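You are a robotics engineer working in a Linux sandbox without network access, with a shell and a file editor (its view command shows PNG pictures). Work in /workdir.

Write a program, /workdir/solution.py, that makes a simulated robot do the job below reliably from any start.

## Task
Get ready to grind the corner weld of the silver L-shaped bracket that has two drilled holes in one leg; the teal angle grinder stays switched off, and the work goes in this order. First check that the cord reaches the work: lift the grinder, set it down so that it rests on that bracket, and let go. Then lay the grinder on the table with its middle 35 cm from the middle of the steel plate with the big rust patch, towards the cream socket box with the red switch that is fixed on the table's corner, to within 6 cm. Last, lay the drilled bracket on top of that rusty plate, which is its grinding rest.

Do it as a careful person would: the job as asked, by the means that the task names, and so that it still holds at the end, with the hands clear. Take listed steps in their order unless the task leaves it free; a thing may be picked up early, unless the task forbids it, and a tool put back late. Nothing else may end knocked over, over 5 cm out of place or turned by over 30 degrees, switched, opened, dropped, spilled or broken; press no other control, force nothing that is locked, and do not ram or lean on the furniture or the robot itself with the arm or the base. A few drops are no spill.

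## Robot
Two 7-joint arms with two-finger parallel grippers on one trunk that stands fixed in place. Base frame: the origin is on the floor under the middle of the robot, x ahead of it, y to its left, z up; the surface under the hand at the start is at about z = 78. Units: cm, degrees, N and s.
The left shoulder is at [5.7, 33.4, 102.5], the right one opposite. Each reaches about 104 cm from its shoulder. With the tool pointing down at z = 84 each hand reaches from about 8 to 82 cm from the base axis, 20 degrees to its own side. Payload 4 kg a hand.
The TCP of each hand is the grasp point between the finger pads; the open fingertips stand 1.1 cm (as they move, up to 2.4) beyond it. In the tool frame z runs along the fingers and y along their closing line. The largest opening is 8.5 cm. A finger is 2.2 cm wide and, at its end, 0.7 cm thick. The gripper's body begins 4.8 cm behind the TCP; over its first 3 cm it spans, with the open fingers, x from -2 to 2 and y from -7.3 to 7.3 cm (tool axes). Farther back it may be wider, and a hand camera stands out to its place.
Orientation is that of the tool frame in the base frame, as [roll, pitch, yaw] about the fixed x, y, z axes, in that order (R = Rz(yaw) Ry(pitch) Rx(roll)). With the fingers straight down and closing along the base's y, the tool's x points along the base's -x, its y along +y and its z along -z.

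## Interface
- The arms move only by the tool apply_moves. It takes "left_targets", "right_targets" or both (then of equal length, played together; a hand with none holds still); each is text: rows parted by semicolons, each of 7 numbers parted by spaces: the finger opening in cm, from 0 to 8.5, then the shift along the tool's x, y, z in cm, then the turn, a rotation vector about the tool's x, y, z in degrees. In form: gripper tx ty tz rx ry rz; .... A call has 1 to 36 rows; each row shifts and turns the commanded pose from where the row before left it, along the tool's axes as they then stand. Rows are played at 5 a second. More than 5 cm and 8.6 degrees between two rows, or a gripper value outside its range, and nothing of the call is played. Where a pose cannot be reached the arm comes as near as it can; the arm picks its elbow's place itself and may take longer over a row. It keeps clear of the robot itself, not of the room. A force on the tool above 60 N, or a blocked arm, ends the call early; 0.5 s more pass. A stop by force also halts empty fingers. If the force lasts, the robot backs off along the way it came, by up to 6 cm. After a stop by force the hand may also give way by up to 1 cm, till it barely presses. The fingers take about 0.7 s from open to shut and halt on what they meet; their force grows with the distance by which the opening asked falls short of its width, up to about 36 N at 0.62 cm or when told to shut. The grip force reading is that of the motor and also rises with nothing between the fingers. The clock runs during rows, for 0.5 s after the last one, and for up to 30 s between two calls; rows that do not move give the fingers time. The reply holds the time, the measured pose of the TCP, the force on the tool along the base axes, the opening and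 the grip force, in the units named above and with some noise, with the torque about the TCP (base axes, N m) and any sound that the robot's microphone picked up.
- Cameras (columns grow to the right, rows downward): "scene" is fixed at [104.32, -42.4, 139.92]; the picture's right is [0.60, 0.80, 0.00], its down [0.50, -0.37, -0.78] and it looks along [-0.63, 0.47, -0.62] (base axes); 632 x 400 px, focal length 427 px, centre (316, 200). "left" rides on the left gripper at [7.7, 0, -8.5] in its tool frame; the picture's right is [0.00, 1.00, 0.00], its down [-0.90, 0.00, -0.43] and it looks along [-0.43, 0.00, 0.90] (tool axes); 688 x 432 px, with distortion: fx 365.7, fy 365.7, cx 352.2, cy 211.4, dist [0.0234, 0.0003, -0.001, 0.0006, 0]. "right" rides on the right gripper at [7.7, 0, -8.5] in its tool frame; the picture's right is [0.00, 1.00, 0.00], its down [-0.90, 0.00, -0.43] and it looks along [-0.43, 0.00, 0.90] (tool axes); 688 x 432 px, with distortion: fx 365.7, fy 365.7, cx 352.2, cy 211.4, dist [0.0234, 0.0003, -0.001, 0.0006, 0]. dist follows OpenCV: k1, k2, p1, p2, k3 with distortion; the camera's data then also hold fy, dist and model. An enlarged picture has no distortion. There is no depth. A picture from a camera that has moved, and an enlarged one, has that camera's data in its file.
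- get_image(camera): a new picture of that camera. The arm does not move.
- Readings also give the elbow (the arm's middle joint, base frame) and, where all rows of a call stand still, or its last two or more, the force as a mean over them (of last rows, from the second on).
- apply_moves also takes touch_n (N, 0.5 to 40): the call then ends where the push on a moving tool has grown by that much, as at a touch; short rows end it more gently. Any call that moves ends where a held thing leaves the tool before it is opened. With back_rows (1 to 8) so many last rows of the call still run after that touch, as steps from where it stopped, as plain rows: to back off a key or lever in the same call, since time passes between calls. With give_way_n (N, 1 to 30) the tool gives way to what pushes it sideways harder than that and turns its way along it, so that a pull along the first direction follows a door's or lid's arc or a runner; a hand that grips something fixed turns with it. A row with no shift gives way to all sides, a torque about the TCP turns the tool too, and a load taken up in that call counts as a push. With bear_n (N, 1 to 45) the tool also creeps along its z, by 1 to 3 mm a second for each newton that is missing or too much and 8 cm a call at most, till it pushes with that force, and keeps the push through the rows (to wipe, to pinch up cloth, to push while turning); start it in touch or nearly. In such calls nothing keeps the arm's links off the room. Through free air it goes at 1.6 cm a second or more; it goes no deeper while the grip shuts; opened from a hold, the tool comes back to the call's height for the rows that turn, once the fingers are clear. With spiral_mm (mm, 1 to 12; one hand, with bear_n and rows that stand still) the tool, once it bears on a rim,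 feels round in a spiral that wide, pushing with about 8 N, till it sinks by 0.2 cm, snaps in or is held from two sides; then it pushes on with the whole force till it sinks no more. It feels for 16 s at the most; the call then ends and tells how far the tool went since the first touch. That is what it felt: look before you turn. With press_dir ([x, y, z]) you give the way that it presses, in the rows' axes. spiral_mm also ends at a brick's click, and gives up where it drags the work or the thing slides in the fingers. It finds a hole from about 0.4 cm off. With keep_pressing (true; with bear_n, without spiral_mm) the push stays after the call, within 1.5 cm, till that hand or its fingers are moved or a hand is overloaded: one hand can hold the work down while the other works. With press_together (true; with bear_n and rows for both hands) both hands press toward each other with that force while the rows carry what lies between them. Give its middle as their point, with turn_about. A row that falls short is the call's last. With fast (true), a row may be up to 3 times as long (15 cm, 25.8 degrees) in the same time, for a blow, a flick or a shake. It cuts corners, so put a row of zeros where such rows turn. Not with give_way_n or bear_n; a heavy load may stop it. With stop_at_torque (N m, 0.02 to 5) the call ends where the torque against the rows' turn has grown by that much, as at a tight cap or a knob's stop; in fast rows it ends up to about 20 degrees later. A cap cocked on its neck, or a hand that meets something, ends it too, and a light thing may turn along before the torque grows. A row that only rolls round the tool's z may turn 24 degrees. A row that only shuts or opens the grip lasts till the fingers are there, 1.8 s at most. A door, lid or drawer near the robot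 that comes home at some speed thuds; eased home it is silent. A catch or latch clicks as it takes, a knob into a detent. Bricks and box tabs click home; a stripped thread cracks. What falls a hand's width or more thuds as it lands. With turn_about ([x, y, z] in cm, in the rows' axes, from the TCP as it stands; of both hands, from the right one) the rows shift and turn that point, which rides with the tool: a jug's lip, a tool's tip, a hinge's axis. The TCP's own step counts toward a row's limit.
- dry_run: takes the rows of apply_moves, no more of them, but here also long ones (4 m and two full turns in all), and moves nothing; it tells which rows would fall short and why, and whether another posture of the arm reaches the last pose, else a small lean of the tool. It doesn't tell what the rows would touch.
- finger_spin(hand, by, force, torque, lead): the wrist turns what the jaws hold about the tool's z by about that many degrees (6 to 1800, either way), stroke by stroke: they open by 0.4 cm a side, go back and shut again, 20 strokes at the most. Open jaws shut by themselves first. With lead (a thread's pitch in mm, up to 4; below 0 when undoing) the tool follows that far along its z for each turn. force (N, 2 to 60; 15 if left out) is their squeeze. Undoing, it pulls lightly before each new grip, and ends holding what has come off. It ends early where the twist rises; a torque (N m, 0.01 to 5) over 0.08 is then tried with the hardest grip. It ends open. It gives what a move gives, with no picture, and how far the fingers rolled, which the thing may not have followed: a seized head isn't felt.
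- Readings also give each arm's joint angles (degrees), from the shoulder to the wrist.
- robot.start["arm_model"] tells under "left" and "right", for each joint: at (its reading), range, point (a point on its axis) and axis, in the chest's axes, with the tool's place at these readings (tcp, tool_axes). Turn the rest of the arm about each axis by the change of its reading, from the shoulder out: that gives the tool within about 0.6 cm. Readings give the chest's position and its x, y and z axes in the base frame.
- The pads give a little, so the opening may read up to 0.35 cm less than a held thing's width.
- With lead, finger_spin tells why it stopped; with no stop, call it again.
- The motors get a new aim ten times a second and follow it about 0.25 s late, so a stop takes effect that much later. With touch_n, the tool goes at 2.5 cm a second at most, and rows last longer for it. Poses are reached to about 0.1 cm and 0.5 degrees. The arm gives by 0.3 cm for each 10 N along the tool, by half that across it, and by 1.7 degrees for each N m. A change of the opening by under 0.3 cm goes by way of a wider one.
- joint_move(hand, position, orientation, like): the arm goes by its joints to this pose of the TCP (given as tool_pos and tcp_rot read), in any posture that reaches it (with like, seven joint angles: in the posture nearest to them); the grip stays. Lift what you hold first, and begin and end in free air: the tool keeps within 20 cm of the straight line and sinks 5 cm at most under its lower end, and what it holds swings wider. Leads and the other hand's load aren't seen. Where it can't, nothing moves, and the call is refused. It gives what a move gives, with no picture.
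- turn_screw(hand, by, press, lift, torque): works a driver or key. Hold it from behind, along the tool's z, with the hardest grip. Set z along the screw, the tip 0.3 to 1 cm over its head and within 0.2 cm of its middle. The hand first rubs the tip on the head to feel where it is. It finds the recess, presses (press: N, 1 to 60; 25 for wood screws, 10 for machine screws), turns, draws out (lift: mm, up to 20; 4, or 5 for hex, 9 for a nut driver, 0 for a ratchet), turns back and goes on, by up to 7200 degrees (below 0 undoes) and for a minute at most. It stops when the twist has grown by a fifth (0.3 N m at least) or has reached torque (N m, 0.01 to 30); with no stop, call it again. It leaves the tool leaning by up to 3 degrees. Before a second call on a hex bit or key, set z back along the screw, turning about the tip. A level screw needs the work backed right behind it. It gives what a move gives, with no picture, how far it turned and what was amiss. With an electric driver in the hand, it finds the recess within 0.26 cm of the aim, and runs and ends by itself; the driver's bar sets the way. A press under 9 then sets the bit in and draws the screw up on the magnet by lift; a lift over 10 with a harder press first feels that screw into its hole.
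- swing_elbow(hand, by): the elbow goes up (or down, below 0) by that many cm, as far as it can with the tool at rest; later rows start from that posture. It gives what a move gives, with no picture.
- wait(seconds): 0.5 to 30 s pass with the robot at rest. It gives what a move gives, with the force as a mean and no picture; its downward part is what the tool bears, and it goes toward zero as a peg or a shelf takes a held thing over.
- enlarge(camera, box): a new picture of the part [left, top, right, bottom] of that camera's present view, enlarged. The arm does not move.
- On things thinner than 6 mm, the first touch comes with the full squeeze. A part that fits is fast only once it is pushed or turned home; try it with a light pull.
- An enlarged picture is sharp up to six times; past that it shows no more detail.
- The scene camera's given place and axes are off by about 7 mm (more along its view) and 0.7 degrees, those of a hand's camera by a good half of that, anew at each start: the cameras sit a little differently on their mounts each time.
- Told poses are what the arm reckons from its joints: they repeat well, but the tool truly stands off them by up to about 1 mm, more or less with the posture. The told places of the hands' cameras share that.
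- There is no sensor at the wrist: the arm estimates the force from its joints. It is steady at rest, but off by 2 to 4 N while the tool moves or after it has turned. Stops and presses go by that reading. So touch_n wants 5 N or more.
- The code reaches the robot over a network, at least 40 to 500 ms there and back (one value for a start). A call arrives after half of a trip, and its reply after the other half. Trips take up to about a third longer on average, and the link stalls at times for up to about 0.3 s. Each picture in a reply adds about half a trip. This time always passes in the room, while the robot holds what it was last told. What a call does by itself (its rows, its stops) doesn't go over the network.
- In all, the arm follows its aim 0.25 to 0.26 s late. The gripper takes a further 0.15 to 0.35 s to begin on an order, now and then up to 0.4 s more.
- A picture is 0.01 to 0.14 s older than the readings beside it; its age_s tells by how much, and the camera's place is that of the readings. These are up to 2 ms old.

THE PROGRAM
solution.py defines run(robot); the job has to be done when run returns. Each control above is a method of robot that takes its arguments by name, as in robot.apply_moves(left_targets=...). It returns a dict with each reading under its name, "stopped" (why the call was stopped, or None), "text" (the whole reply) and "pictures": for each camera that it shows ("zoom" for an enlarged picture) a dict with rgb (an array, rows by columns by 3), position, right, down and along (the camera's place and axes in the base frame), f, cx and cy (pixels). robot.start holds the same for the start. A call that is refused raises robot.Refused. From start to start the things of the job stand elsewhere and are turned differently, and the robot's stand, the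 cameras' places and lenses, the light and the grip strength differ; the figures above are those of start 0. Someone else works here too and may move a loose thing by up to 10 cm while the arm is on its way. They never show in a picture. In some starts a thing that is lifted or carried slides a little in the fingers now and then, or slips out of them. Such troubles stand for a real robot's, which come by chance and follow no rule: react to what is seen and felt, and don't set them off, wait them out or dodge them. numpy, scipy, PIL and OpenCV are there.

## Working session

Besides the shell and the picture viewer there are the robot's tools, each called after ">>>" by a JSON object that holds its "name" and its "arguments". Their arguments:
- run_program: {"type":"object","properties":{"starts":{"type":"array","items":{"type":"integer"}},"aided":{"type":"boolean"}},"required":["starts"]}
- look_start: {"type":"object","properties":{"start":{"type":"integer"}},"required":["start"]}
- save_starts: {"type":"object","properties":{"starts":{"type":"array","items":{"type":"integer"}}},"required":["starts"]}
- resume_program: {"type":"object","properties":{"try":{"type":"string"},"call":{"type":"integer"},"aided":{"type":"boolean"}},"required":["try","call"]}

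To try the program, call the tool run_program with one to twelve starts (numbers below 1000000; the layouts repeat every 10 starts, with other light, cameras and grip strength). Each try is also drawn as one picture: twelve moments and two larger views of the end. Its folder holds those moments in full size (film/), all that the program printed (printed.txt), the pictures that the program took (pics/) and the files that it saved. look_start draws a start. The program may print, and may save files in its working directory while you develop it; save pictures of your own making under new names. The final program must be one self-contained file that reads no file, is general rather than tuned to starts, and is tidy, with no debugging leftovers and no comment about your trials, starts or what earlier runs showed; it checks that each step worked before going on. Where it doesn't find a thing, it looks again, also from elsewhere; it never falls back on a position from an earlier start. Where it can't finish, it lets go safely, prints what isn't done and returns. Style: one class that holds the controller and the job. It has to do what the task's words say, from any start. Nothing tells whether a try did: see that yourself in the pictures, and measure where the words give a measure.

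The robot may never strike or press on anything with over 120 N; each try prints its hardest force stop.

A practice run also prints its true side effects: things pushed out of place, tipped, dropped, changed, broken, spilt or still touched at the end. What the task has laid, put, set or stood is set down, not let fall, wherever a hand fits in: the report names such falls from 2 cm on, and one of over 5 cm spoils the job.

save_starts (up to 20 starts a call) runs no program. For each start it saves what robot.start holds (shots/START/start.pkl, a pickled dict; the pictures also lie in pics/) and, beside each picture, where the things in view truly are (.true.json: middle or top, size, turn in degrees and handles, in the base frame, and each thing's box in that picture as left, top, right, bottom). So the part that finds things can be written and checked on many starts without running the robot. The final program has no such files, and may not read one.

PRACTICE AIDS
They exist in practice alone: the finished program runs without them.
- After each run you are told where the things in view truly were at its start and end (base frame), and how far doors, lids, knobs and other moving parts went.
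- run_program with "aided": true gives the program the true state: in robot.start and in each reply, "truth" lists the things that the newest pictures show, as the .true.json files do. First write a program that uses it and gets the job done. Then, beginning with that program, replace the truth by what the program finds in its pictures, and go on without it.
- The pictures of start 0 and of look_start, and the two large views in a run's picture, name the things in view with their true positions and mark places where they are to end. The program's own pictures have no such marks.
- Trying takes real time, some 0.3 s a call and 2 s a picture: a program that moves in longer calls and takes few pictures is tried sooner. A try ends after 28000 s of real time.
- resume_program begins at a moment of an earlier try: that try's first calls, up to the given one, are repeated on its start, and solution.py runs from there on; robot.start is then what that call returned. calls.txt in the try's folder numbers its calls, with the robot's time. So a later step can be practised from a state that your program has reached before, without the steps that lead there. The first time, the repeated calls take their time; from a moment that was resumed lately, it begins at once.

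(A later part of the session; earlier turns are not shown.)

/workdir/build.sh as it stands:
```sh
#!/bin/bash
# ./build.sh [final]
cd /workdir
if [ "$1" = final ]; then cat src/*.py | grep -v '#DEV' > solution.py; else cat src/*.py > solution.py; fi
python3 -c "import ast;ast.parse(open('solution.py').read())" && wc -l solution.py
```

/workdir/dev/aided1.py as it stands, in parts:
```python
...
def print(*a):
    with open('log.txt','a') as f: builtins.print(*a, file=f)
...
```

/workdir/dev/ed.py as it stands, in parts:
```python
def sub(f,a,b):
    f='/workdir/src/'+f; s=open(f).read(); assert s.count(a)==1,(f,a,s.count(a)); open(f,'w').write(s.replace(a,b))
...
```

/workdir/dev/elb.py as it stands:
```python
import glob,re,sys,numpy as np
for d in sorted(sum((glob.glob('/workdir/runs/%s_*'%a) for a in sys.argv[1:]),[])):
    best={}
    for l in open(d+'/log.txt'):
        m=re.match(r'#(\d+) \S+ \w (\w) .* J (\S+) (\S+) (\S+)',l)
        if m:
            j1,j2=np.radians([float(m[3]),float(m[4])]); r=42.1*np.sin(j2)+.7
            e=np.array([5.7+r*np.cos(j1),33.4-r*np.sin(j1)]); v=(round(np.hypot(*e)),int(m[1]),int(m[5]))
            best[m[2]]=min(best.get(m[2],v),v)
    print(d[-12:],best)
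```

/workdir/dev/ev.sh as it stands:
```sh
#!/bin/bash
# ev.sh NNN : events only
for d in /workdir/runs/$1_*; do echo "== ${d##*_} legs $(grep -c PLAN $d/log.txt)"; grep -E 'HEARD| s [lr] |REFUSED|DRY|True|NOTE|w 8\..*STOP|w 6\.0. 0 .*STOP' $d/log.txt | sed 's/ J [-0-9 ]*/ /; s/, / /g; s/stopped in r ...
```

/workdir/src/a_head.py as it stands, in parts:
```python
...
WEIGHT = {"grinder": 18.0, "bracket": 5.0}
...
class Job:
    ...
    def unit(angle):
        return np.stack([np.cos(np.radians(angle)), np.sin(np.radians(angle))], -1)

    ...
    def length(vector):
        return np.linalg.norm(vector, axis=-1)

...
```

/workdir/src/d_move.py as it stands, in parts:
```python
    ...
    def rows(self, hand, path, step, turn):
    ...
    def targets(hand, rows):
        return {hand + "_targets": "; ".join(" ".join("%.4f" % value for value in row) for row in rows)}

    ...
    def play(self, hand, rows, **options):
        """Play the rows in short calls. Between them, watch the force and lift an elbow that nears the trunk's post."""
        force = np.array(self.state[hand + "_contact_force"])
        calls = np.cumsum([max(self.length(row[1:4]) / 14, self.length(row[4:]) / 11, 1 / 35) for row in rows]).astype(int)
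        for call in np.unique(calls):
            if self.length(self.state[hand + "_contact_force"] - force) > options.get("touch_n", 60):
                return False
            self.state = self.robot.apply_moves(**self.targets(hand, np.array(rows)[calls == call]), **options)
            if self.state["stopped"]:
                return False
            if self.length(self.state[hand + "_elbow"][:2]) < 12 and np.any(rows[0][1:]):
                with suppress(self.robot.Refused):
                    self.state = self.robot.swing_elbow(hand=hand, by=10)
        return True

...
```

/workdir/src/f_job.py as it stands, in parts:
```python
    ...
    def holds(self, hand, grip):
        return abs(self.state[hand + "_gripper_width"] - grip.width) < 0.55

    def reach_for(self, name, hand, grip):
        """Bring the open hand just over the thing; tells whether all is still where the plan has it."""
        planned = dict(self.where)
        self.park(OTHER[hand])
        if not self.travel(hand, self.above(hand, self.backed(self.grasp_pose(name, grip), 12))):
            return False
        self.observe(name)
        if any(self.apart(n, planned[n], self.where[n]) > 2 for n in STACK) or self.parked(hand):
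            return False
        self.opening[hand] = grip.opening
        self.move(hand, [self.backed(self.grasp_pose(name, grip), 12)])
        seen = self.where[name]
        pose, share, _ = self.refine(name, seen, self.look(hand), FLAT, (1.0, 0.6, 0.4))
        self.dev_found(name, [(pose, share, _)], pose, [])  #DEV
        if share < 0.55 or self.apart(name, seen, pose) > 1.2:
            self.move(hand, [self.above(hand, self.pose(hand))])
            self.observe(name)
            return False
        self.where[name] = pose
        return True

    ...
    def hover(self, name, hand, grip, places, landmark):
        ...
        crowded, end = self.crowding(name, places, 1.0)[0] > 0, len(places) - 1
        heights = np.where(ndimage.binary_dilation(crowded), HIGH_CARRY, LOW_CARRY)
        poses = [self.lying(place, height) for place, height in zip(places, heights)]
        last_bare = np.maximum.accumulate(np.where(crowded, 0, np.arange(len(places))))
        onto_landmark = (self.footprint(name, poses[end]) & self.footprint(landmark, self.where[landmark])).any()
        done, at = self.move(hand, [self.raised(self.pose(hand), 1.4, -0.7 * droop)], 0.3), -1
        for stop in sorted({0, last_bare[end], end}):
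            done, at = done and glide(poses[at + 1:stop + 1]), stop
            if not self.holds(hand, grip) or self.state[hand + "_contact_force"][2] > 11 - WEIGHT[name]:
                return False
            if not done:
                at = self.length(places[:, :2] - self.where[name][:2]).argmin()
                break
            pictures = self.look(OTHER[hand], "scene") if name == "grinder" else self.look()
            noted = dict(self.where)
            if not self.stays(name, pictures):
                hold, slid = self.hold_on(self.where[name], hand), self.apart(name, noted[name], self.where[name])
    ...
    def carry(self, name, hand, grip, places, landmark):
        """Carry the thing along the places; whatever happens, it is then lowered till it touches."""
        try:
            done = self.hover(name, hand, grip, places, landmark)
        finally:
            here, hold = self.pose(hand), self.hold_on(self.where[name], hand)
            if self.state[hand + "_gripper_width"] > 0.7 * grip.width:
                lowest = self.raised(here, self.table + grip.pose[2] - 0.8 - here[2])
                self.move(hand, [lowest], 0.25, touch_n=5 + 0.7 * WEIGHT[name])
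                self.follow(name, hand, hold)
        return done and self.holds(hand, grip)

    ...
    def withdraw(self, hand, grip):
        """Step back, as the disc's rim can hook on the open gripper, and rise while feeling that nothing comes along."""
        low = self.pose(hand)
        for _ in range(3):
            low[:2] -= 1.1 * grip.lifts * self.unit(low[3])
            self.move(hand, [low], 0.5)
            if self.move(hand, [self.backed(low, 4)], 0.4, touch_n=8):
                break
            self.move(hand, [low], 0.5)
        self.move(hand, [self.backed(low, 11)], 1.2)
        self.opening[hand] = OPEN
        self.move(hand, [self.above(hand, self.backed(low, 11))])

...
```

```bash
cd /workdir && rm -rf src_036 && cp -r src src_036 && PYTHONPATH=dev python3 - <<'E'
from ed import *
sub('d_move.py','''                return False
            self.state = self.robot.apply_moves(**self.targets(hand, np.array(rows)[calls == call]), **options)
            if self.state["stopped"]:
                return False
            if self.length(self.state[hand + "_elbow"][:2]) < 12 and np.any(rows[0][1:]):
                with suppress(self.robot.Refused):
                    self.state = self.robot.swing_elbow(hand=hand, by=10)
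''','''                return False
            if self.length(self.state[hand + "_elbow"][:2]) < 14 and np.any(rows[0][1:]):
                with suppress(self.robot.Refused):
                    self.state = self.robot.swing_elbow(hand=hand, by=10)
            self.state = self.robot.apply_moves(**self.targets(hand, np.array(rows)[calls == call]), **options)
            if self.state["stopped"]:
                return False
''')
sub('f_job.py','''    def reach_for(self''','''    def bears(self, hand, name):
        return self.state[hand + "_contact_force"][2] < 11 - WEIGHT[name]

    def reach_for(self''')
sub('f_job.py','''if not self.holds(hand, grip) or self.state[hand + "_contact_force"][2] > 11 - WEIGHT[name]:''','''if not (self.holds(hand, grip) and self.bears(hand, name)):''')
sub('f_job.py','''if self.state[hand + "_gripper_width"] > 0.7 * grip.width:
                lowest''','''if self.state[hand + "_gripper_width"] > 0.7 * grip.width and self.bears(hand, name):
                lowest''')
sub('f_job.py','''            low[:2] -= 1.1 * grip.lifts * self.unit(low[3])
''','''            low[:3] += grip.lifts * np.array([*(-1.15 * self.unit(low[3])), 0.25])
''')
E
./build.sh
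```

```text
1082 solution.py
```

>>> {"name": "run_program", "arguments": {"starts": [530,611,532,533,534,535,536,537,538,539]}}

```text
start 530: the program ran to its end; ended at 335 s after 151 calls; force stops 0; side effects: none; picture: runs/037_start530/film.png
truly, at the start (base frame, cm): angle grinder middle [66.9, -15.7, 81.3], turned -82.0 degrees; drilled steel bracket middle [33.5, 10.0, 79.3], turned -83.0 degrees; work table top [60.0, 5.0, 78.0], turned -90.0 degrees; rusty base plate middle [57.3, 18.1, 78.4], turned -90.0 degrees; coarse grinding disc middle [68.5, -27.0, 86.3], turned -82.0 degrees; grinder switch middle [63.9, -18.3, 81.0], slid to -0.0 (shut 0.0, open 1.0); weld spatter middle [38.0, 35.9, 78.1], turned -130.0 degrees; steel bracket middle [50.7, 39.1, 79.3], turned -83.0 degrees; fine grinding disc middle [50.0, -55.0, 78.9], turned -90.0 degrees
truly, at the end (base frame, cm): angle grinder middle [72.0, -13.4, 81.3], turned -27.0 degrees; drilled steel bracket middle [60.2, 14.5, 80.0], turned 0.0 degrees; work table top [60.0, 5.0, 78.0], turned -90.0 degrees; rusty base plate middle [57.3, 18.1, 78.4], turned -90.0 degrees; steel bracket middle [50.7, 39.1, 79.3], turned -83.0 degrees; fine grinding disc middle [50.0, -55.0, 78.9], turned -90.0 degrees; weld spatter middle [38.0, 35.9, 78.1], turned -130.0 degrees; steel bracket middle [52.0, 63.9, 79.3], turned -70.0 degrees
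truly, parts that move: grinder switch slides from 0 (shut) to 10 (open) mm: -0 at the start, -0 to -0 on the way, -0 at the end
The job is done.

start 611: the program ran to its end; ended at 445 s after 219 calls; force stops 0; side effects: none; picture: runs/037_start611/film.png
truly, at the start (base frame, cm): angle grinder middle [79.5, -20.0, 81.3], turned 177.0 degrees; drilled steel bracket middle [33.5, 15.0, 79.3], turned -83.0 degrees; work table top [60.0, 10.0, 78.0], turned -90.0 degrees; rusty base plate middle [57.1, 17.4, 78.4], turned -90.0 degrees; weld spatter middle [38.0, 40.9, 78.1], turned -130.0 degrees; steel bracket middle [50.7, 44.1, 79.3], turned -83.0 degrees; fine grinding disc middle [50.0, -50.0, 78.9], turned -90.0 degrees
truly, at the end (base frame, cm): angle grinder middle [73.1, -13.7, 81.3], turned -30.0 degrees; drilled steel bracket middle [59.9, 13.8, 80.0], turned 0.0 degrees; work table top [60.0, 10.0, 78.0], turned -90.0 degrees; rusty base plate middle [57.1, 17.4, 78.4], turned -90.0 degrees; steel bracket middle [50.7, 44.1, 79.3], turned -83.0 degrees; fine grinding disc middle [50.0, -50.0, 78.9], turned -90.0 degrees; weld spatter middle [38.0, 40.9, 78.1], turned -130.0 degrees; steel bracket middle [52.0, 68.9, 79.3], turned -70.0 degrees
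truly, parts that move: grinder switch slides from 0 (shut) to 10 (open) mm: -0 at the start, -0 to -0 on the way, -0 at the end; socket switch turns from -10 (shut) to 10 (open) degrees: 10 at the start, 10 to 10 on the way, 10 at the end
The job is done.

start 532: the program ran to its end; ended at 432 s after 229 calls; force stops 0; side effects: none; picture: runs/037_start532/film.png
truly, at the start (base frame, cm): angle grinder middle [64.1, -23.1, 81.3], turned 141.0 degrees; drilled steel bracket middle [43.5, 10.0, 79.3], turned -83.0 degrees; work table top [70.0, 5.0, 78.0], turned -90.0 degrees; rusty base plate middle [75.3, 7.2, 78.4], turned -90.0 degrees; weld spatter middle [48.0, 35.9, 78.1], turned -130.0 degrees; coarse grinding disc middle [55.3, -15.9, 86.3], turned 141.0 degrees; steel bracket middle [60.7, 39.1, 79.3], turned -83.0 degrees; fine grinding disc middle [60.0, -55.0, 78.9], turned -90.0 degrees; weld spatter middle [46.1, 48.5, 78.1], turned -170.0 degrees
truly, at the end (base frame, cm): angle grinder middle [89.4, -24.6, 81.3], turned 1.0 degrees; drilled steel bracket middle [78.4, 3.8, 80.0], turned 0.0 degrees; work table top [70.0, 5.0, 78.0], turned -90.0 degrees; rusty base plate middle [75.3, 7.2, 78.4], turned -90.0 degrees; steel bracket middle [60.7, 39.1, 79.3], turned -83.0 degrees; weld spatter middle [48.0, 35.9, 78.1], turned -130.0 degrees; fine grinding disc middle [60.0, -55.0, 78.9], turned -90.0 degrees; steel bracket middle [62.0, 63.9, 79.3], turned -70.0 degrees
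truly, parts that move: spindle lock button slides from 0 (shut) to 4 (open) mm: -0 at the start, -0 to -0 on the way, -0 at the end; grinder switch slides from 0 (shut) to 10 (open) mm: -0 at the start, -0 to -0 on the way, -0 at the end
The job is done.

start 533: the program ran to its end; ended at 572 s after 259 calls; force stops 0; side effects: none; picture: runs/037_start533/film.png
truly, at the start (base frame, cm): angle grinder middle [70.2, -28.1, 81.3], turned 57.0 degrees; drilled steel bracket middle [38.5, 10.0, 79.3], turned -83.0 degrees; work table top [65.0, 5.0, 78.0], turned -90.0 degrees; rusty base plate middle [62.1, 14.6, 78.4], turned -90.0 degrees; weld spatter middle [43.0, 35.9, 78.1], turned -130.0 degrees; steel bracket middle [55.7, 39.1, 79.3], turned -83.0 degrees; coarse grinding disc middle [76.5, -18.6, 86.3], turned 57.0 degrees; grinder switch middle [74.2, -28.1, 81.0], slid to -0.0 (shut 0.0, open 1.0); weld spatter middle [41.1, 48.5, 78.1], turned -170.0 degrees; spindle lock button middle [75.5, -18.5, 78.8], slid to -0.0 (shut 0.0, open 0.4); fine grinding disc middle [55.0, -55.0, 78.9], turned -90.0 degrees
truly, at the end (base frame, cm): angle grinder middle [78.1, -16.7, 81.3], turned 0.0 degrees; drilled steel bracket middle [65.0, 11.2, 80.0], turned 1.0 degrees; work table top [65.0, 5.0, 78.0], turned -90.0 degrees; rusty base plate middle [62.1, 14.6, 78.4], turned -90.0 degrees; steel bracket middle [55.7, 39.1, 79.3], turned -83.0 degrees; weld spatter middle [43.0, 35.9, 78.1], turned -130.0 degrees; fine grinding disc middle [55.0, -55.0, 78.9], turned -90.0 degrees; steel bracket middle [57.0, 63.9, 79.3], turned -70.0 degrees
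truly, parts that move: grinder switch slides from 0 (shut) to 10 (open) mm: -0 at the start, -0 to -0 on the way, -0 at the end; spindle lock button slides from 0 (shut) to 4 (open) mm: -0 at the start, -0 to -0 on the way, -0 at the end
The job is done.

start 534: the program ran to its end; ended at 492 s after 231 calls; force stops 0; side effects: none; picture: runs/037_start534/film.png
truly, at the start (base frame, cm): angle grinder middle [65.0, -21.6, 81.3], turned 70.0 degrees; drilled steel bracket middle [43.5, 10.0, 79.3], turned -83.0 degrees; work table top [70.0, 5.0, 78.0], turned -90.0 degrees; rusty base plate middle [64.6, 12.7, 78.4], turned -90.0 degrees; weld spatter middle [48.0, 35.9, 78.1], turned -130.0 degrees; coarse grinding disc middle [68.9, -10.8, 86.3], turned 70.0 degrees; grinder switch middle [68.9, -20.6, 81.0], slid to -0.0 (shut 0.0, open 1.0); steel bracket middle [60.7, 39.1, 79.3], turned -83.0 degrees
truly, at the end (base frame, cm): angle grinder middle [81.6, -18.0, 81.3], turned 0.0 degrees; drilled steel bracket middle [67.5, 9.0, 80.0], turned 1.0 degrees; work table top [70.0, 5.0, 78.0], turned -90.0 degrees; rusty base plate middle [64.6, 12.7, 78.4], turned -90.0 degrees; steel bracket middle [60.7, 39.1, 79.3], turned -83.0 degrees; weld spatter middle [48.0, 35.9, 78.1], turned -130.0 degrees; fine grinding disc middle [60.0, -55.0, 78.9], turned -90.0 degrees; steel bracket middle [62.0, 63.9, 79.3], turned -70.0 degrees
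truly, parts that move: grinder switch slides from 0 (shut) to 10 (open) mm: -0 at the start, -0 to -0 on the way, -0 at the end
The job is done.

start 535: the program ran to its end; ended at 493 s after 237 calls; force stops 0; side effects: none; picture: runs/037_start535/film.png
truly, at the start (base frame, cm): angle grinder middle [65.4, -34.8, 81.3], turned 9.0 degrees; drilled steel bracket middle [38.5, 10.0, 79.3], turned -83.0 degrees; work table top [65.0, 5.0, 78.0], turned -90.0 degrees; rusty base plate middle [68.0, 13.0, 78.4], turned -90.0 degrees; weld spatter middle [43.0, 35.9, 78.1], turned -130.0 degrees; steel bracket middle [55.7, 39.1, 79.3], turned -83.0 degrees; coarse grinding disc middle [76.7, -33.1, 86.3], turned 9.0 degrees; weld spatter middle [41.1, 48.5, 78.1], turned -170.0 degrees; fine grinding disc middle [55.0, -55.0, 78.9], turned -90.0 degrees
truly, at the end (base frame, cm): angle grinder middle [82.4, -19.1, 81.3], turned 0.0 degrees; drilled steel bracket middle [71.0, 9.6, 80.0], turned 0.0 degrees; work table top [65.0, 5.0, 78.0], turned -90.0 degrees; rusty base plate middle [68.0, 13.0, 78.4], turned -90.0 degrees; steel bracket middle [55.7, 39.1, 79.3], turned -83.0 degrees; weld spatter middle [43.0, 35.9, 78.1], turned -130.0 degrees; fine grinding disc middle [55.0, -55.0, 78.9], turned -90.0 degrees; steel bracket middle [57.0, 63.9, 79.3], turned -70.0 degrees
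truly, parts that move: grinder switch slides from 0 (shut) to 10 (open) mm: -0 at the start, -0 to -0 on the way, -0 at the end
The job is done.

start 536: the program ran to its end; ended at 497 s after 264 calls; force stops 0; side effects: none; picture: runs/037_start536/film.png
truly, at the start (base frame, cm): angle grinder middle [37.8, -45.8, 81.3], turned 91.0 degrees; drilled steel bracket middle [33.5, 10.0, 79.3], turned -83.0 degrees; work table top [60.0, 5.0, 78.0], turned -90.0 degrees; rusty base plate middle [64.8, 3.4, 78.4], turned -90.0 degrees; coarse grinding disc middle [37.6, -34.4, 86.3], turned 91.0 degrees; grinder switch middle [41.1, -43.6, 81.0], slid to -0.0 (shut 0.0, open 1.0); fine grinding disc middle [50.0, -55.0, 78.9], turned -90.0 degrees; steel bracket middle [50.7, 39.1, 79.3], turned -83.0 degrees; fibre sanding disc middle [73.2, -53.1, 78.2], turned -60.0 degrees; fibre sanding disc middle [74.1, -54.1, 78.4], turned -20.0 degrees; fibre sanding disc middle [71.2, -58.4, 78.1], turned -90.0 degrees; small bolt middle [83.6, -45.0, 78.4], turned -90.0 degrees; small bolt middle [87.6, -45.0, 78.4], turned -90.0 degrees
truly, at the end (base frame, cm): angle grinder middle [79.7, -28.4, 81.3], turned -24.0 degrees; drilled steel bracket middle [67.6, -0.2, 80.0], turned 0.0 degrees; work table top [60.0, 5.0, 78.0], turned -90.0 degrees; rusty base plate middle [64.8, 3.4, 78.4], turned -90.0 degrees; steel bracket middle [50.7, 39.1, 79.3], turned -83.0 degrees; fine grinding disc middle [50.0, -55.0, 78.9], turned -90.0 degrees; weld spatter middle [37.9, 35.9, 78.1], turned -130.0 degrees; steel bracket middle [51.9, 63.9, 79.3], turned -70.0 degrees
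truly, parts that move: grinder switch slides from 0 (shut) to 10 (open) mm: -0 at the start, -0 to -0 on the way, -0 at the end
The job is done.

start 537: the program ran to its end; ended at 450 s after 230 calls; force stops 0; side effects: none; picture: runs/037_start537/film.png
truly, at the start (base frame, cm): angle grinder middle [64.9, -21.4, 81.3], turned 82.0 degrees; drilled steel bracket middle [38.5, 10.0, 79.3], turned -83.0 degrees; work table top [65.0, 5.0, 78.0], turned -90.0 degrees; rusty base plate middle [67.3, 9.8, 78.4], turned -90.0 degrees; weld spatter middle [43.0, 35.9, 78.1], turned -130.0 degrees; coarse grinding disc middle [66.4, -10.1, 86.3], turned 82.0 degrees; steel bracket middle [55.7, 39.1, 79.3], turned -83.0 degrees; grinder switch middle [68.5, -19.6, 81.0], slid to -0.0 (shut 0.0, open 1.0); spindle lock button middle [65.4, -10.4, 78.8], slid to -0.0 (shut 0.0, open 0.4); weld spatter middle [41.1, 48.5, 78.1], turned -170.0 degrees; fine grinding disc middle [55.0, -55.0, 78.9], turned -90.0 degrees
truly, at the end (base frame, cm): angle grinder middle [81.6, -21.9, 81.3], turned 0.0 degrees; drilled steel bracket middle [70.1, 6.4, 80.0], turned 0.0 degrees; work table top [65.0, 5.0, 78.0], turned -90.0 degrees; rusty base plate middle [67.3, 9.8, 78.4], turned -90.0 degrees; steel bracket middle [55.7, 39.1, 79.3], turned -83.0 degrees; weld spatter middle [43.0, 35.9, 78.1], turned -130.0 degrees; fine grinding disc middle [55.0, -55.0, 78.9], turned -90.0 degrees; steel bracket middle [57.0, 63.9, 79.3], turned -70.0 degrees
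truly, parts that move: grinder switch slides from 0 (shut) to 10 (open) mm: -0 at the start, -0 to -0 on the way, -0 at the end; spindle lock button slides from 0 (shut) to 4 (open) mm: -0 at the start, -0 to -0 on the way, -0 at the end
The job is done.

start 538: the program ran to its end; ended at 469 s after 219 calls; force stops 0; side effects: none; picture: runs/037_start538/film.png
truly, at the start (base frame, cm): angle grinder middle [28.7, -29.3, 81.3], turned 84.0 degrees; drilled steel bracket middle [33.5, 15.0, 79.3], turned -83.0 degrees; work table top [60.0, 10.0, 78.0], turned -90.0 degrees; rusty base plate middle [57.5, 8.8, 78.4], turned -90.0 degrees; coarse grinding disc middle [30.0, -17.9, 86.3], turned 84.0 degrees; grinder switch middle [32.3, -27.5, 81.0], slid to -0.0 (shut 0.0, open 1.0); fine grinding disc middle [50.0, -50.0, 78.9], turned -90.0 degrees; weld spatter middle [38.0, 40.9, 78.1], turned -130.0 degrees; steel bracket middle [50.7, 44.1, 79.3], turned -83.0 degrees; fibre sanding disc middle [73.2, -48.2, 78.2], turned -60.0 degrees; fibre sanding disc middle [74.0, -49.1, 78.4], turned -20.0 degrees; fibre sanding disc middle [71.2, -53.5, 78.1], turned -90.0 degrees; small bolt middle [83.5, -40.0, 78.4], turned -90.0 degrees
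truly, at the end (base frame, cm): angle grinder middle [74.9, -22.2, 81.3], turned -25.0 degrees; drilled steel bracket middle [60.4, 5.3, 80.0], turned 0.0 degrees; work table top [60.0, 10.0, 78.0], turned -90.0 degrees; rusty base plate middle [57.5, 8.8, 78.4], turned -90.0 degrees; steel bracket middle [50.7, 44.1, 79.3], turned -83.0 degrees; fine grinding disc middle [50.0, -50.0, 78.9], turned -90.0 degrees; weld spatter middle [38.0, 40.9, 78.1], turned -130.0 degrees; steel bracket middle [52.0, 68.9, 79.3], turned -70.0 degrees
truly, parts that move: grinder switch slides from 0 (shut) to 10 (open) mm: -0 at the start, -0 to -0 on the way, -0 at the end; socket switch turns from -10 (shut) to 10 (open) degrees: 10 at the start, 10 to 10 on the way, 10 at the end
The job is done.

start 539: the program ran to its end; ended at 470 s after 211 calls; force stops 0; side effects: none; picture: runs/037_start539/film.png
truly, at the start (base frame, cm): angle grinder middle [65.0, -33.1, 81.3], turned -156.0 degrees; drilled steel bracket middle [43.5, 10.0, 79.3], turned -83.0 degrees; work table top [70.0, 5.0, 78.0], turned -90.0 degrees; rusty base plate middle [68.8, 5.3, 78.4], turned -90.0 degrees; weld spatter middle [48.0, 35.9, 78.1], turned -130.0 degrees; steel bracket middle [60.7, 39.1, 79.3], turned -83.0 degrees; weld spatter middle [46.1, 48.5, 78.1], turned -170.0 degrees; coarse grinding disc middle [54.6, -37.8, 86.3], turned -156.0 degrees; fine grinding disc middle [60.0, -55.0, 78.9], turned -90.0 degrees
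truly, at the end (base frame, cm): angle grinder middle [85.6, -25.4, 81.3], turned -1.0 degrees; drilled steel bracket middle [71.7, 1.7, 80.0], turned 0.0 degrees; work table top [70.0, 5.0, 78.0], turned -90.0 degrees; rusty base plate middle [68.8, 5.3, 78.4], turned -90.0 degrees; steel bracket middle [60.7, 39.1, 79.3], turned -83.0 degrees; weld spatter middle [48.0, 35.9, 78.1], turned -130.0 degrees; fine grinding disc middle [60.0, -55.0, 78.9], turned -90.0 degrees; steel bracket middle [62.0, 63.9, 79.3], turned -70.0 degrees
truly, parts that move: grinder switch slides from 0 (shut) to 10 (open) mm: -0 at the start, -0 to -0 on the way, -0 at the end
The job is done.
```

```bash
cd /workdir; dev/ev.sh 037; python3 dev/elb.py 037; ls runs/037_start530 | grep -v pkl; head -5 runs/037_start530/calls.txt
```

```text
== start530 legs 3
== start532 legs 5
NOTE changed grinder [0.89 -0.22 -0.64 -0.33 -3.12 0.13]
#184 371.5 s r 39.62 18.02 101.89 6.5 -38.2 F -1 0 0 w 8.47 0 
#188 374.4 s r 39.58 18.16 90.28 6.3 -37.8 F 1 0 1 w 6.0 0 
#190 376.6 s r 41.44 18.23 87.93 6.6 -38.2 F 0 1 -1 w 6.0 0 
== start533 legs 7
NOTE leg failed
NOTE leg failed
#93 211.0 a r 60.91 -15.46 83.55 29.8 -32.3 F -2 4 -1 w 8.2 1 STOP  4
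NOTE leg failed
== start534 legs 5
#51 136.3 s r 54.57 -6.7 83.8 -17.4 -33.1 F 0 -1 -18 w 7.6 37 
#115 270.2 a l 55.46 10.43 84.46 -28.6 -36.0 F -1 0 0 w 8.52 0 STOP  23
NOTE changed grinder [0.49 -0.4 -1.42 -0.71 -2.86 0.03]
== start535 legs 5
#46 127.5 s r 55.33 -11.33 83.61 -21.5 -33.3 F -1 -1 -18 w 7.6 38 
#60 151.5 s r 48.08 -6.4 84.83 -20.9 -34.8 F -4 2 2 w 8.52 0 
NOTE changed bracket [-0.0 -0.18 -0.89 -0.08 1.53 -2.48]
== start536 legs 6
NOTE leg failed
== start537 legs 5
#83 188.2 s l 48.12 -6.69 81.47 -22.6 -36.1 F 2 -1 -1 w 7.6 39 
#88 197.4 s l 48.16 -6.4 87.05 -22.5 -31.8 F -1 0 -19 w 7.6 38 
== start538 legs 5
#54 160.3 s l 27.72 -8.72 102.02 83.2 -36.0 F 1 3 3 w 8.52 0 
#76 193.9 s l 41.9 -2.92 84.34 -14.0 -33.2 F 2 0 -20 w 7.59 37 
#78 199.3 s l 41.76 -2.13 85.52 -25.0 -33.1 F -2 0 -18 w 7.59 38 
#82 207.0 s l 41.35 -0.4 87.22 -35.1 -31.1 F -7 9 -38 w 7.59 36 
#123 289.1 s l 51.77 -8.74 82.36 -20.8 -32.1 F -4 1 -18 w 7.59 37 
#131 306.2 s l 45.23 -6.0 90.96 -20.1 -33.3 F 1 2 0 w 8.52 0 
== start539 legs 5
== start611 legs 5
037_start530 {'r': (14, 109, 8), 'l': (20, 86, 24)}
037_start532 {'r': (11, 185, 16), 'l': (16, 79, 27)}
037_start533 {'r': (16, 183, 25), 'l': (19, 104, 16)}
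037_start534 {'r': (10, 50, 67), 'l': (16, 137, 43)}
037_start535 {'r': (12, 59, 42), 'l': (17, 75, 28)}
037_start536 {'r': (14, 221, 7), 'l': (24, 113, 4)}
037_start537 {'r': (15, 145, 26), 'l': (12, 79, 39)}
037_start538 {'r': (15, 141, 35), 'l': (9, 50, 38)}
037_start539 {'r': (17, 138, 24), 'l': (18, 129, 59)}
037_start611 {'r': (18, 141, 24), 'l': (17, 129, 30)}
calls.txt
film
film.png
log.txt
pics
printed.txt
solution.py
1 2.2 s joint_move
2 2.5 s get_image
3 6.6 s joint_move
4 7.0 s get_image
5 12.6 s joint_move
```

View /workdir/runs/037_start533/film.png

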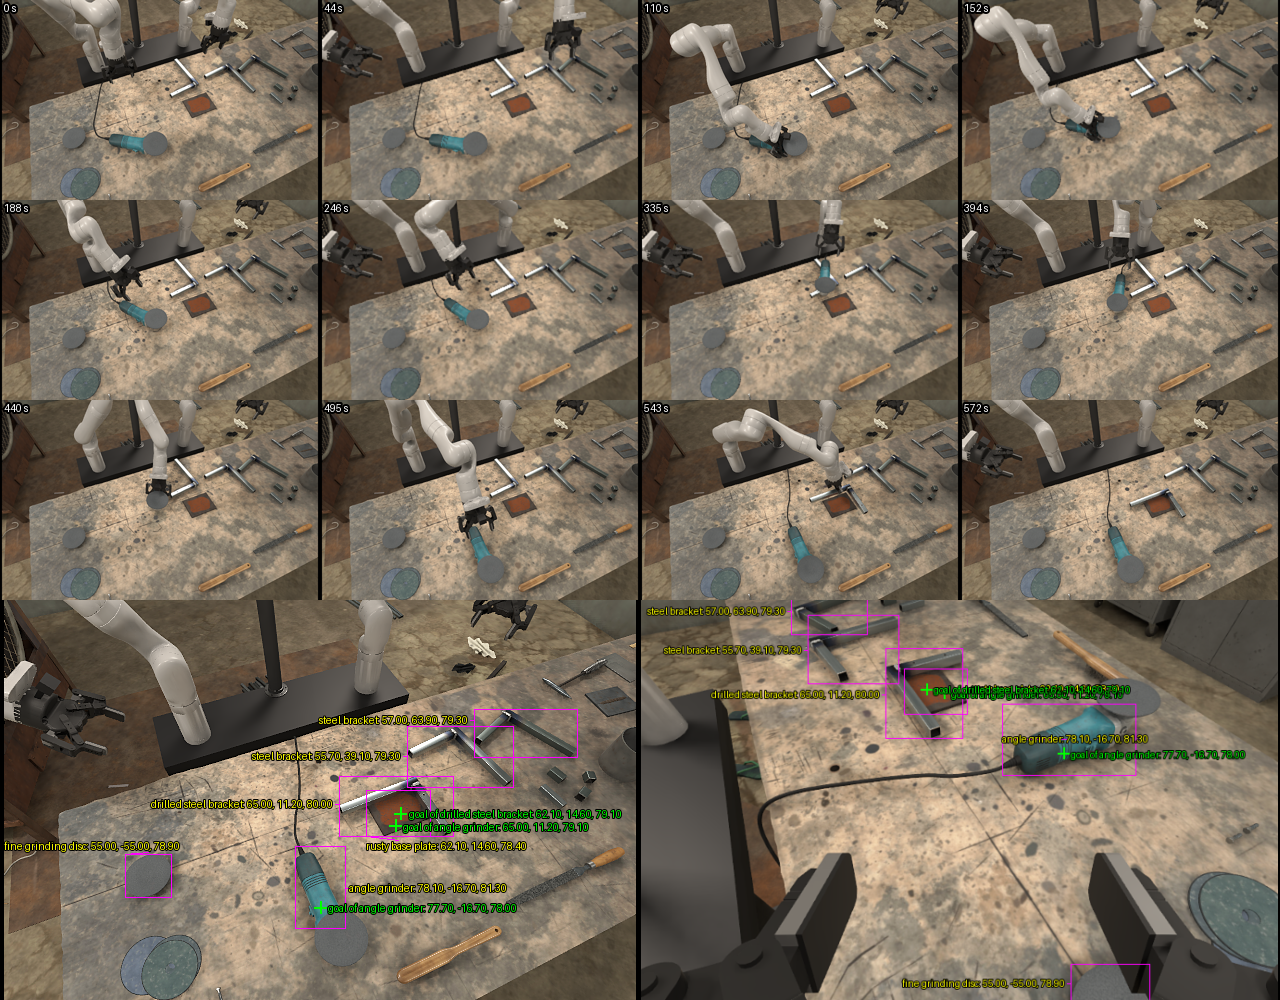

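```bash
cd /workdir && grep -n -A22 '^#74 ' runs/037_start538/log.txt | cut -c1-190; echo; grep -n -B12 -A6 'leg failed' runs/037_start536/log.txt | cut -c1-170
```

```text
64:#74 189.8 a l 41.82 -3.71 84.05 -2.0 -33.6 F -1 0 -17 w 7.59 37 J 75 36 18 115 58 21 -112  
65-#75 192.1 a l 41.94 -2.92 84.3 -14.0 -33.3 F 3 -2 -18 w 7.59 37 J 81 35 32 121 55 5 -98  
66-#76 193.9 s l 41.9 -2.92 84.34 -14.0 -33.2 F 2 0 -20 w 7.59 37 J 81 35 32 121 55 5 -98  
67-#77 195.9 a l 41.85 -2.23 85.66 -24.9 -33.1 F 0 0 -15 w 7.59 37 J 87 35 48 125 79 -12 -109  
68-#78 199.3 s l 41.76 -2.13 85.52 -25.0 -33.1 F -2 0 -18 w 7.59 38 J 89 37 51 126 79 -14 -110  
69-#79 201.2 a l 41.65 -0.83 87.72 -34.3 -33.3 F 0 0 -20 w 7.59 36 J 88 33 57 128 80 -22 -97  
70-  stays grinder 0.9 61.8
71-  stays bracket 1.0 93.0
72-hold [0.0, 0.0, 0.0, 0.0, 0.0, 0.0] 
73-#82 207.0 s l 41.35 -0.4 87.22 -35.1 -31.1 F -7 9 -38 w 7.59 36 J 61 24 17 126 88 0 -101  
74-#83 209.2 a l 41.75 1.39 87.28 -44.9 -32.9 F -1 0 -18 w 7.59 37 J 72 27 43 131 75 -22 -74  
75-#84 213.6 a l 43.58 10.31 87.06 -46.1 -33.3 F -1 -3 -16 w 7.59 37 J 60 27 50 136 78 -36 -58  
76-#85 216.1 a l 45.43 13.82 87.09 -38.3 -33.2 F 1 2 -19 w 7.59 36 J 58 27 52 137 76 -35 -60  
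77-  stays grinder 0.93 61.2
78-  stays bracket 0.96 82.2
79-hold [0.0, 0.0, 0.0, 0.0, 0.0, 0.0] 
80-#88 217.9 a l 45.24 13.82 87.14 -37.4 -35.7 F -2 0 -17 w 7.59 37 J 58 28 54 140 70 -38 -54  
81-#89 221.5 a l 44.99 13.88 84.06 -37.4 -34.2 F -3 -1 -10 w 7.59 37 J 57 35 53 140 64 -42 -50 STOP stopped in row 15 (left hand): the force 
82-#90 222.7 w l 45.02 13.81 84.07 -37.5 -34.3 F -3 1 -8 w 7.59 37 J 57 35 53 140 64 -42 -50  
83-#91 223.5 a l 45.05 13.79 84.05 -37.5 -34.3 F -4 1 -3 w 7.59 37 J 57 35 53 140 64 -42 -50  
84-#92 224.7 w l 45.04 13.77 84.04 -37.5 -34.6 F -3 -3 1 w 7.59 37 J 57 35 53 141 63 -43 -49  
85-#93 227.4 a l 45.03 13.8 84.05 -37.4 -34.0 F 1 0 1 w 8.52 0 J 57 34 52 140 64 -42 -50  
86-#94 229.4 a l 44.17 14.5 83.9 -37.2 -35.8 F 0 0 0 w 8.52 0 J 55 36 53 144 60 -47 -44  

32-#42 116.3 a r 37.72 -38.45 84.68 91.3 -31.1 F 0 -2 -7 w 7.68 30 J -49 34 -21 116 -19 50 136  
33-#43 117.4 w r 37.7 -38.47 84.68 91.3 -31.2 F 2 1 -9 w 7.68 31 J -49 34 -21 116 -19 50 136  
34-#44 118.3 a r 37.7 -38.48 84.68 91.2 -31.2 F -1 1 -2 w 7.68 30 J -49 34 -21 116 -19 50 136  
35-#45 119.5 w r 37.71 -38.49 84.68 91.2 -31.3 F -2 1 -3 w 7.68 30 J -49 34 -21 116 -19 50 136  
36-#46 122.1 a r 37.71 -38.55 84.81 91.2 -31.5 F 1 1 1 w 8.53 0 J -50 34 -21 116 -20 50 136  
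37-#47 123.4 a r 37.77 -39.6 84.45 90.8 -31.4 F 0 2 -1 w 8.53 0 J -50 35 -20 115 -18 51 136  
38-#48 126.5 a r 37.75 -41.76 88.47 91.3 -31.7 F 1 -2 1 w 8.53 0 J -53 31 -21 111 -18 59 136  
39-#49 128.3 a r 37.71 -45.37 94.49 91.2 -31.2 F -1 0 -1 w 8.53 0 J -56 27 -20 102 -16 72 135  
40-#50 129.6 a r 37.88 -45.51 101.94 91.6 -31.5 F -2 -2 0 w 8.53 0 J -57 22 -21 95 -17 85 132  
41-  find grinder [37.6, -44.82, 78.05, 87.99, 0.24, -0.42] 0.92/211
42-  stays bracket 0.97 164.4
43-  stays plate 0.97 115.2
44:NOTE leg failed
45-PLAN grinder 112.71 r0A>[38, -3, 328] | l0A>[39, 14, -37]
46-#54 132.9 j r 37.55 -44.28 101.96 87.8 -35.8 F 1 -1 0 w 8.53 0 J -58 22 -20 97 -21 85 132  
47-  find grinder [37.55, -44.82, 77.99, 88.02, 0.05, -0.24] 0.93/201
48-  stays bracket 0.97 164.4
49-  stays plate 0.99 115.2
50-#58 135.9 a r 37.61 -44.19 91.03 87.9 -36.2 F -1 -3 2 w 8.53 0 J -57 32 -20 106 -20 68 138  
```

```bash
cd /workdir && awk '/PLAN/{p++} p>=1 && p<=4' runs/037_start533/log.txt | sed 's/ J [-0-9 ]*/ /' | cut -c1-170 | head -120
```

```text
PLAN grinder 98.97 r0s>[61, -28, 56] r0A>[43, -4, 341] | l0A>[44, 14, -30]
#26 96.0 j r 70.61 -27.73 101.95 56.6 -36.0 F 0 -2 -4 w 8.52 0 
  find grinder [70.17, -28.32, 77.89, 56.45, 0.34, 0.13] 0.95/205
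  stays bracket 0.98 172.2
  stays plate 0.98 143.4
#30 100.6 a r 70.45 -27.85 91.02 56.6 -36.1 F 2 -2 -2 w 8.52 0 
  find grinder [70.15, -28.39, 77.89, 56.42, 0.34, 0.13] 0.87/54
#33 103.5 a r 71.42 -26.43 88.56 56.0 -36.0 F 0 -3 -3 w 8.52 0 
#34 109.2 a r 74.37 -22.05 81.32 56.5 -35.9 F 1 1 0 w 8.52 0 
  stays grinder 0.86 55.2
#37 112.9 a r 74.34 -22.07 81.33 56.4 -35.9 F 1 1 0 w 7.6 34 
#38 117.5 a r 65.41 -21.89 81.33 56.7 -35.8 F 0 -2 -7 w 7.6 35 
#39 119.5 a r 65.55 -21.88 82.91 56.6 -34.2 F 0 1 -3 w 7.6 35 
#40 121.3 a r 65.41 -21.79 82.94 56.4 -32.7 F -1 0 -4 w 7.6 34 STOP stopped in row 2 (right hand): the force 
#41 122.9 w r 65.43 -21.84 82.94 56.2 -33.0 F -2 2 -4 w 7.6 35 
#42 125.3 a r 65.43 -21.85 82.93 56.2 -33.0 F 0 0 1 w 8.52 0 
#43 126.9 a r 64.8 -22.89 83.24 56.2 -33.1 F 0 1 -1 w 8.52 0 
#44 129.9 a r 63.55 -24.6 86.63 56.2 -33.1 F 0 -1 0 w 8.52 0 
#45 132.1 a r 61.49 -27.83 92.33 56.4 -33.0 F 0 -1 2 w 8.52 0 
#46 134.1 a r 61.48 -27.79 101.96 55.9 -33.1 F 1 -1 0 w 8.52 0 
  find grinder [61.23, -28.1, 77.96, 56.23, 0.4, 0.22] 0.95/211
  stays bracket 0.99 190.8
  stays plate 0.91 124.2
NOTE leg failed
PLAN grinder 89.05 r0A>[43, -4, 341] | l0A>[44, 14, -30]
#50 139.3 j r 61.52 -27.59 101.88 56.0 -35.8 F 0 -2 0 w 8.52 0 
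  find grinder [61.25, -28.12, 77.93, 56.23, 0.49, 0.09] 0.95/208
  stays bracket 0.99 195.6
  stays plate 0.94 130.8
#54 143.8 a r 61.62 -27.65 91.04 56.2 -36.4 F -1 -2 2 w 8.52 0 
  find grinder [61.21, -28.15, 77.93, 56.19, 0.49, 0.09] 0.95/55
#57 146.6 a r 62.62 -26.19 88.64 56.4 -35.8 F -1 -2 2 w 8.52 0 
#58 152.2 a r 65.54 -21.84 81.38 56.3 -35.8 F 2 0 -1 w 8.52 0 
  stays grinder 0.83 58.8
#61 155.9 a r 65.51 -21.84 81.42 56.3 -35.7 F 0 1 -1 w 7.6 35 
#62 157.9 a r 65.58 -21.73 82.15 56.1 -35.4 F 1 0 -18 w 7.6 35 
#63 159.7 a r 65.42 -21.84 84.18 56.2 -32.1 F -1 1 -18 w 7.6 34 
  stays grinder 0.91 60.0
  stays bracket 0.99 166.8
hold [0.0, 0.0, 0.0, 0.0, 0.0, 0.0] 
#66 164.9 a r 62.36 -18.49 83.88 45.6 -32.2 F 2 0 -18 w 7.6 35 
#67 167.5 a r 60.49 -16.58 84.12 35.3 -32.1 F 0 0 1 w 7.84 0 STOP stopped in row 5 (right hand): the force 
#68 169.0 w r 60.44 -16.65 84.06 35.4 -32.4 F 1 -2 3 w 7.6 35 
#69 171.7 a r 60.37 -16.61 83.87 35.5 -32.4 F -1 0 1 w 8.52 0 
#70 173.3 a r 59.43 -17.25 84.13 35.5 -32.4 F 0 0 0 w 8.52 0 
#71 176.3 a r 57.72 -18.48 87.48 35.4 -32.4 F 1 -1 0 w 8.52 0 
#72 178.7 a r 54.47 -20.64 93.37 35.4 -32.4 F 0 -1 -1 w 8.52 0 
#73 180.6 a r 54.6 -20.67 101.93 35.1 -32.5 F 0 -1 0 w 8.52 0 
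  find grinder [55.4, -20.37, 77.92, 36.26, 0.26, 0.16] 0.96/220
  stays bracket 0.99 198.0
  stays plate 0.95 146.4
NOTE leg failed
PLAN grinder 83.34 r0A>[43, -5, 336] | l0A>[44, 14, -30]
#77 186.0 j r 55.85 -20.06 101.83 36.2 -36.0 F -2 -1 2 w 8.52 0 
  find grinder [55.39, -20.38, 77.91, 36.3, 0.22, 0.29] 0.96/211
  stays bracket 0.99 199.2
  stays plate 0.91 156.6
#81 191.3 a r 55.86 -20.01 91.11 36.2 -36.0 F -2 0 1 w 8.52 0 
  find grinder [55.34, -20.43, 77.91, 36.26, 0.22, 0.29] 0.94/53
#84 194.2 a r 57.21 -19.1 88.64 36.2 -35.9 F -1 -3 2 w 8.52 0 
#85 199.8 a r 61.53 -15.97 81.38 36.2 -36.0 F 0 1 -1 w 8.52 0 
  stays grinder 0.88 62.4
#88 203.3 a r 61.44 -15.98 81.4 36.6 -35.9 F 2 0 1 w 7.6 35 
#89 205.4 a r 61.84 -15.97 83.26 36.3 -35.1 F -2 2 -18 w 7.6 35 
#90 207.4 a r 61.22 -15.83 83.31 36.4 -31.7 F 0 0 -17 w 7.6 34 
  stays grinder 0.92 63.0
  stays bracket 0.99 166.8
hold [0.0, 0.0, 0.0, 0.0, 0.0, 0.0] 
#93 211.0 a r 60.91 -15.46 83.55 29.8 -32.3 F -2 4 -1 w 8.2 1 STOP stopped in row 4 (right hand): the force 
#94 212.5 w r 60.79 -15.35 83.66 29.4 -32.8 F 3 -2 0 w 7.6 35 
#95 214.5 a r 60.5 -15.26 83.45 29.6 -32.5 F 0 -2 0 w 8.52 0 
#96 216.8 a r 59.47 -15.9 83.6 29.6 -32.4 F -2 -1 0 w 8.52 0 
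#97 220.1 a r 57.66 -16.93 87.07 29.6 -32.5 F 1 0 0 w 8.52 0 
#98 222.3 a r 54.26 -18.7 92.97 29.6 -32.5 F 3 1 -1 w 8.52 0 
#99 224.0 a r 54.38 -18.64 102.06 29.6 -32.5 F 1 0 -2 w 8.52 0 
  find grinder [55.37, -18.39, 77.9, 29.24, 0.09, 0.29] 0.96/223
  stays bracket 0.99 197.4
  stays plate 0.92 155.4
NOTE leg failed
PLAN grinder 72.47 l0s>[46, -6, 359] l0A>[44, 14, -30]
#103 234.3 j r 39.97 -46.99 113.85 61.6 -65.0 F 0 1 0 w 8.52 0 
#104 245.9 j l 52.88 -12.9 101.93 29.2 -35.7 F -3 0 -1 w 8.52 0 
  find grinder [55.59, -18.47, 77.82, 28.84, 0.07, -1.6] 0.93/221
  stays bracket 0.96 218.4
  stays plate 1.0 153.0
#108 250.5 a l 56.15 -18.03 91.07 28.9 -36.5 F -2 -1 0 w 8.52 0 
  find grinder [55.56, -18.46, 77.82, 28.86, 0.07, -1.6] 0.93/53
#111 253.5 a l 57.48 -17.31 88.53 29.0 -36.0 F -2 -1 -1 w 8.52 0 
#112 259.1 a l 62.08 -14.75 81.29 28.8 -35.7 F 0 0 -1 w 8.52 0 
  stays grinder 0.86 60.6
#115 262.8 a l 62.01 -14.72 81.34 28.9 -35.6 F -4 3 2 w 7.6 35 
#116 266.6 a l 58.35 -9.0 81.34 20.0 -35.6 F 2 0 -4 w 7.6 35 
#117 268.7 a l 56.14 -7.5 81.36 10.1 -35.6 F 1 0 -6 w 7.6 35 
#118 270.7 a l 53.92 -6.4 81.37 -0.7 -35.7 F 1 -2 -5 w 7.6 35 
#119 272.8 a l 53.96 -6.44 82.82 -1.3 -34.7 F 1 0 -16 w 7.6 34 
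#120 276.3 a l 53.98 -6.5 87.24 -0.6 -31.9 F 2 1 -17 w 7.6 35 
  stays grinder 0.97 60.0
  stays bracket 1.0 115.8
hold [0.0, 0.0, 0.0, 0.0, 0.0, 0.0] 
#123 280.4 a l 51.79 -3.66 87.16 -10.7 -32.8 F -1 -3 -18 w 7.6 35 
#124 285.8 a l 50.78 6.86 87.61 -18.4 -32.9 F 0 1 -19 w 7.6 34 
#125 288.5 a l 50.66 10.23 88.18 -29.1 -32.8 F 0 -2 -17 w 7.6 35 
  stays grinder 0.9 52.8
  stays bracket 0.95 94.2
hold [0.0, 0.0, 0.0, 0.0, 0.0, 0.0] 
#128 292.7 a l 49.97 10.73 85.95 -29.8 -36.3 F 1 0 -18 w 7.6 35 
#129 295.8 a l 49.57 10.63 84.05 -30.0 -33.8 F -1 0 -12 w 7.6 35 STOP stopped in row 11 (left hand): the force 
#130 297.3 w l 49.66 10.58 84.25 -30.0 -34.7 F 0 -2 -8 w 7.6 34 
#131 298.5 a l 49.7 10.6 84.06 -30.0 -34.7 F 1 1 -6 w 7.6 34 
#132 300.0 w l 49.68 10.59 84.05 -30.1 -34.7 F 2 -1 -5 w 7.6 35 
#133 301.2 a l 49.67 10.59 84.04 -30.2 -34.8 F 1 -1 1 w 7.6 35 
#134 302.6 w l 49.67 10.59 84.04 -30.2 -34.9 F 2 -1 2 w 7.6 34 
#135 306.0 a l 49.86 10.67 84.29 -29.7 -36.5 F -1 -1 1 w 8.52 0 
#136 307.6 a l 48.89 11.18 84.04 -29.8 -36.5 F -1 0 1 w 8.52 0 
#137 311.0 a l 46.78 12.39 87.8 -29.8 -36.5 F -1 -4 0 w 8.52 0 
#138 313.2 a l 43.2 14.42 93.39 -29.7 -36.6 F 1 1 1 w 8.52 0 
#139 316.5 a l 43.12 14.4 101.95 -29.5 -36.4 F 1 -1 -1 w 8.52 0 
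  find grinder [43.33, 14.23, 80.42, -29.13, -0.25, 2.13] 0.94/207
  stays bracket 0.98 102.0
  stays plate 0.98 133.2
```

```bash
cd /workdir && python3 - <<'E'
import glob,re,collections,numpy as np
d=collections.defaultdict(list)
for f in sorted(glob.glob('runs/0*_start*/log.txt')):
    run,st=re.search(r'(\d+)_start(\d+)',f).groups()
    t=open(f).read()
    if 'survey' not in t or int(run)<25: continue
    row=[]
    for n in('grinder','bracket','plate'):
        m=re.findall(r'find %s \[([^\]]*)\]'%n,t)
        row.append([float(v) for v in m[0].split(',')][:2] if m else [np.nan]*2)
    m=re.findall(r'find grinder \[([^\]]*)\]',t)
    row.append([float(v) for v in m[2].split(',')][:2] if len(m)>2 else [np.nan]*2)
    d[int(st)%10].append((run,st,np.array(row)))
for k in sorted(d):
    med=np.nanmedian([r for *_,r in d[k]],0)
    print(k,len(d[k]),[(a,b,np.round(np.linalg.norm(r-med,axis=1),1).tolist()) for a,b,r in d[k] if np.nanmax(np.linalg.norm(r-med,axis=1))>1])
E
./build.sh final; grep -c DEV solution.py; awk 'length>125' solution.py | wc -l; awk '{ if (length>m) m=length } END {print m}' solution.py; grep -n -i -E 'dev|trial|start [0-9]|open\(|pickle|truth' solution.py; python3 -m pyflakes solution.py 2>&1 | head; tail -25 solution.py
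```

```text
0 5 []
1 13 []
2 5 []
3 4 []
4 5 []
5 4 []
6 5 []
7 4 []
8 5 []
9 4 []
1033 solution.py
0
0
124
100:    def develop(self, camera, raw):
404:        return [self.develop(camera, self.robot.get_image(camera=camera)["pictures"][camera])
492:        pictures = [self.develop(camera, raw) for camera, raw in self.robot.start["pictures"].items() if camera in HANDS]
python3.13: No module named pyflakes
            self.observe("bracket")
            if self.grinder_laid(4.0) and self.bracket_laid():
                return
        raise RuntimeError("things did not stay where they were laid")

    def run(self):
        cord_checked = False
        try:
            self.survey()
            self.bring("grinder", "bracket", self.across_bracket, self.grinder_rests)
            self.state = self.robot.wait(seconds=2.0)
            cord_checked = True
            self.lay_out()
        except Exception as trouble:
            steps = {"rest the grinder on the drilled bracket": cord_checked,
                     "lay the grinder 35 cm from the plate": cord_checked and self.grinder_laid(4.0),
                     "lay the bracket on the plate": cord_checked and self.bracket_laid()}
            undone = "; ".join(step for step, done in steps.items() if not done)
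            print("Stopped: %s. Not done: %s." % (trouble, undone or "the last check"))
        else:
            print("The job is done.")


def run(robot):
    Job(robot).run()
```

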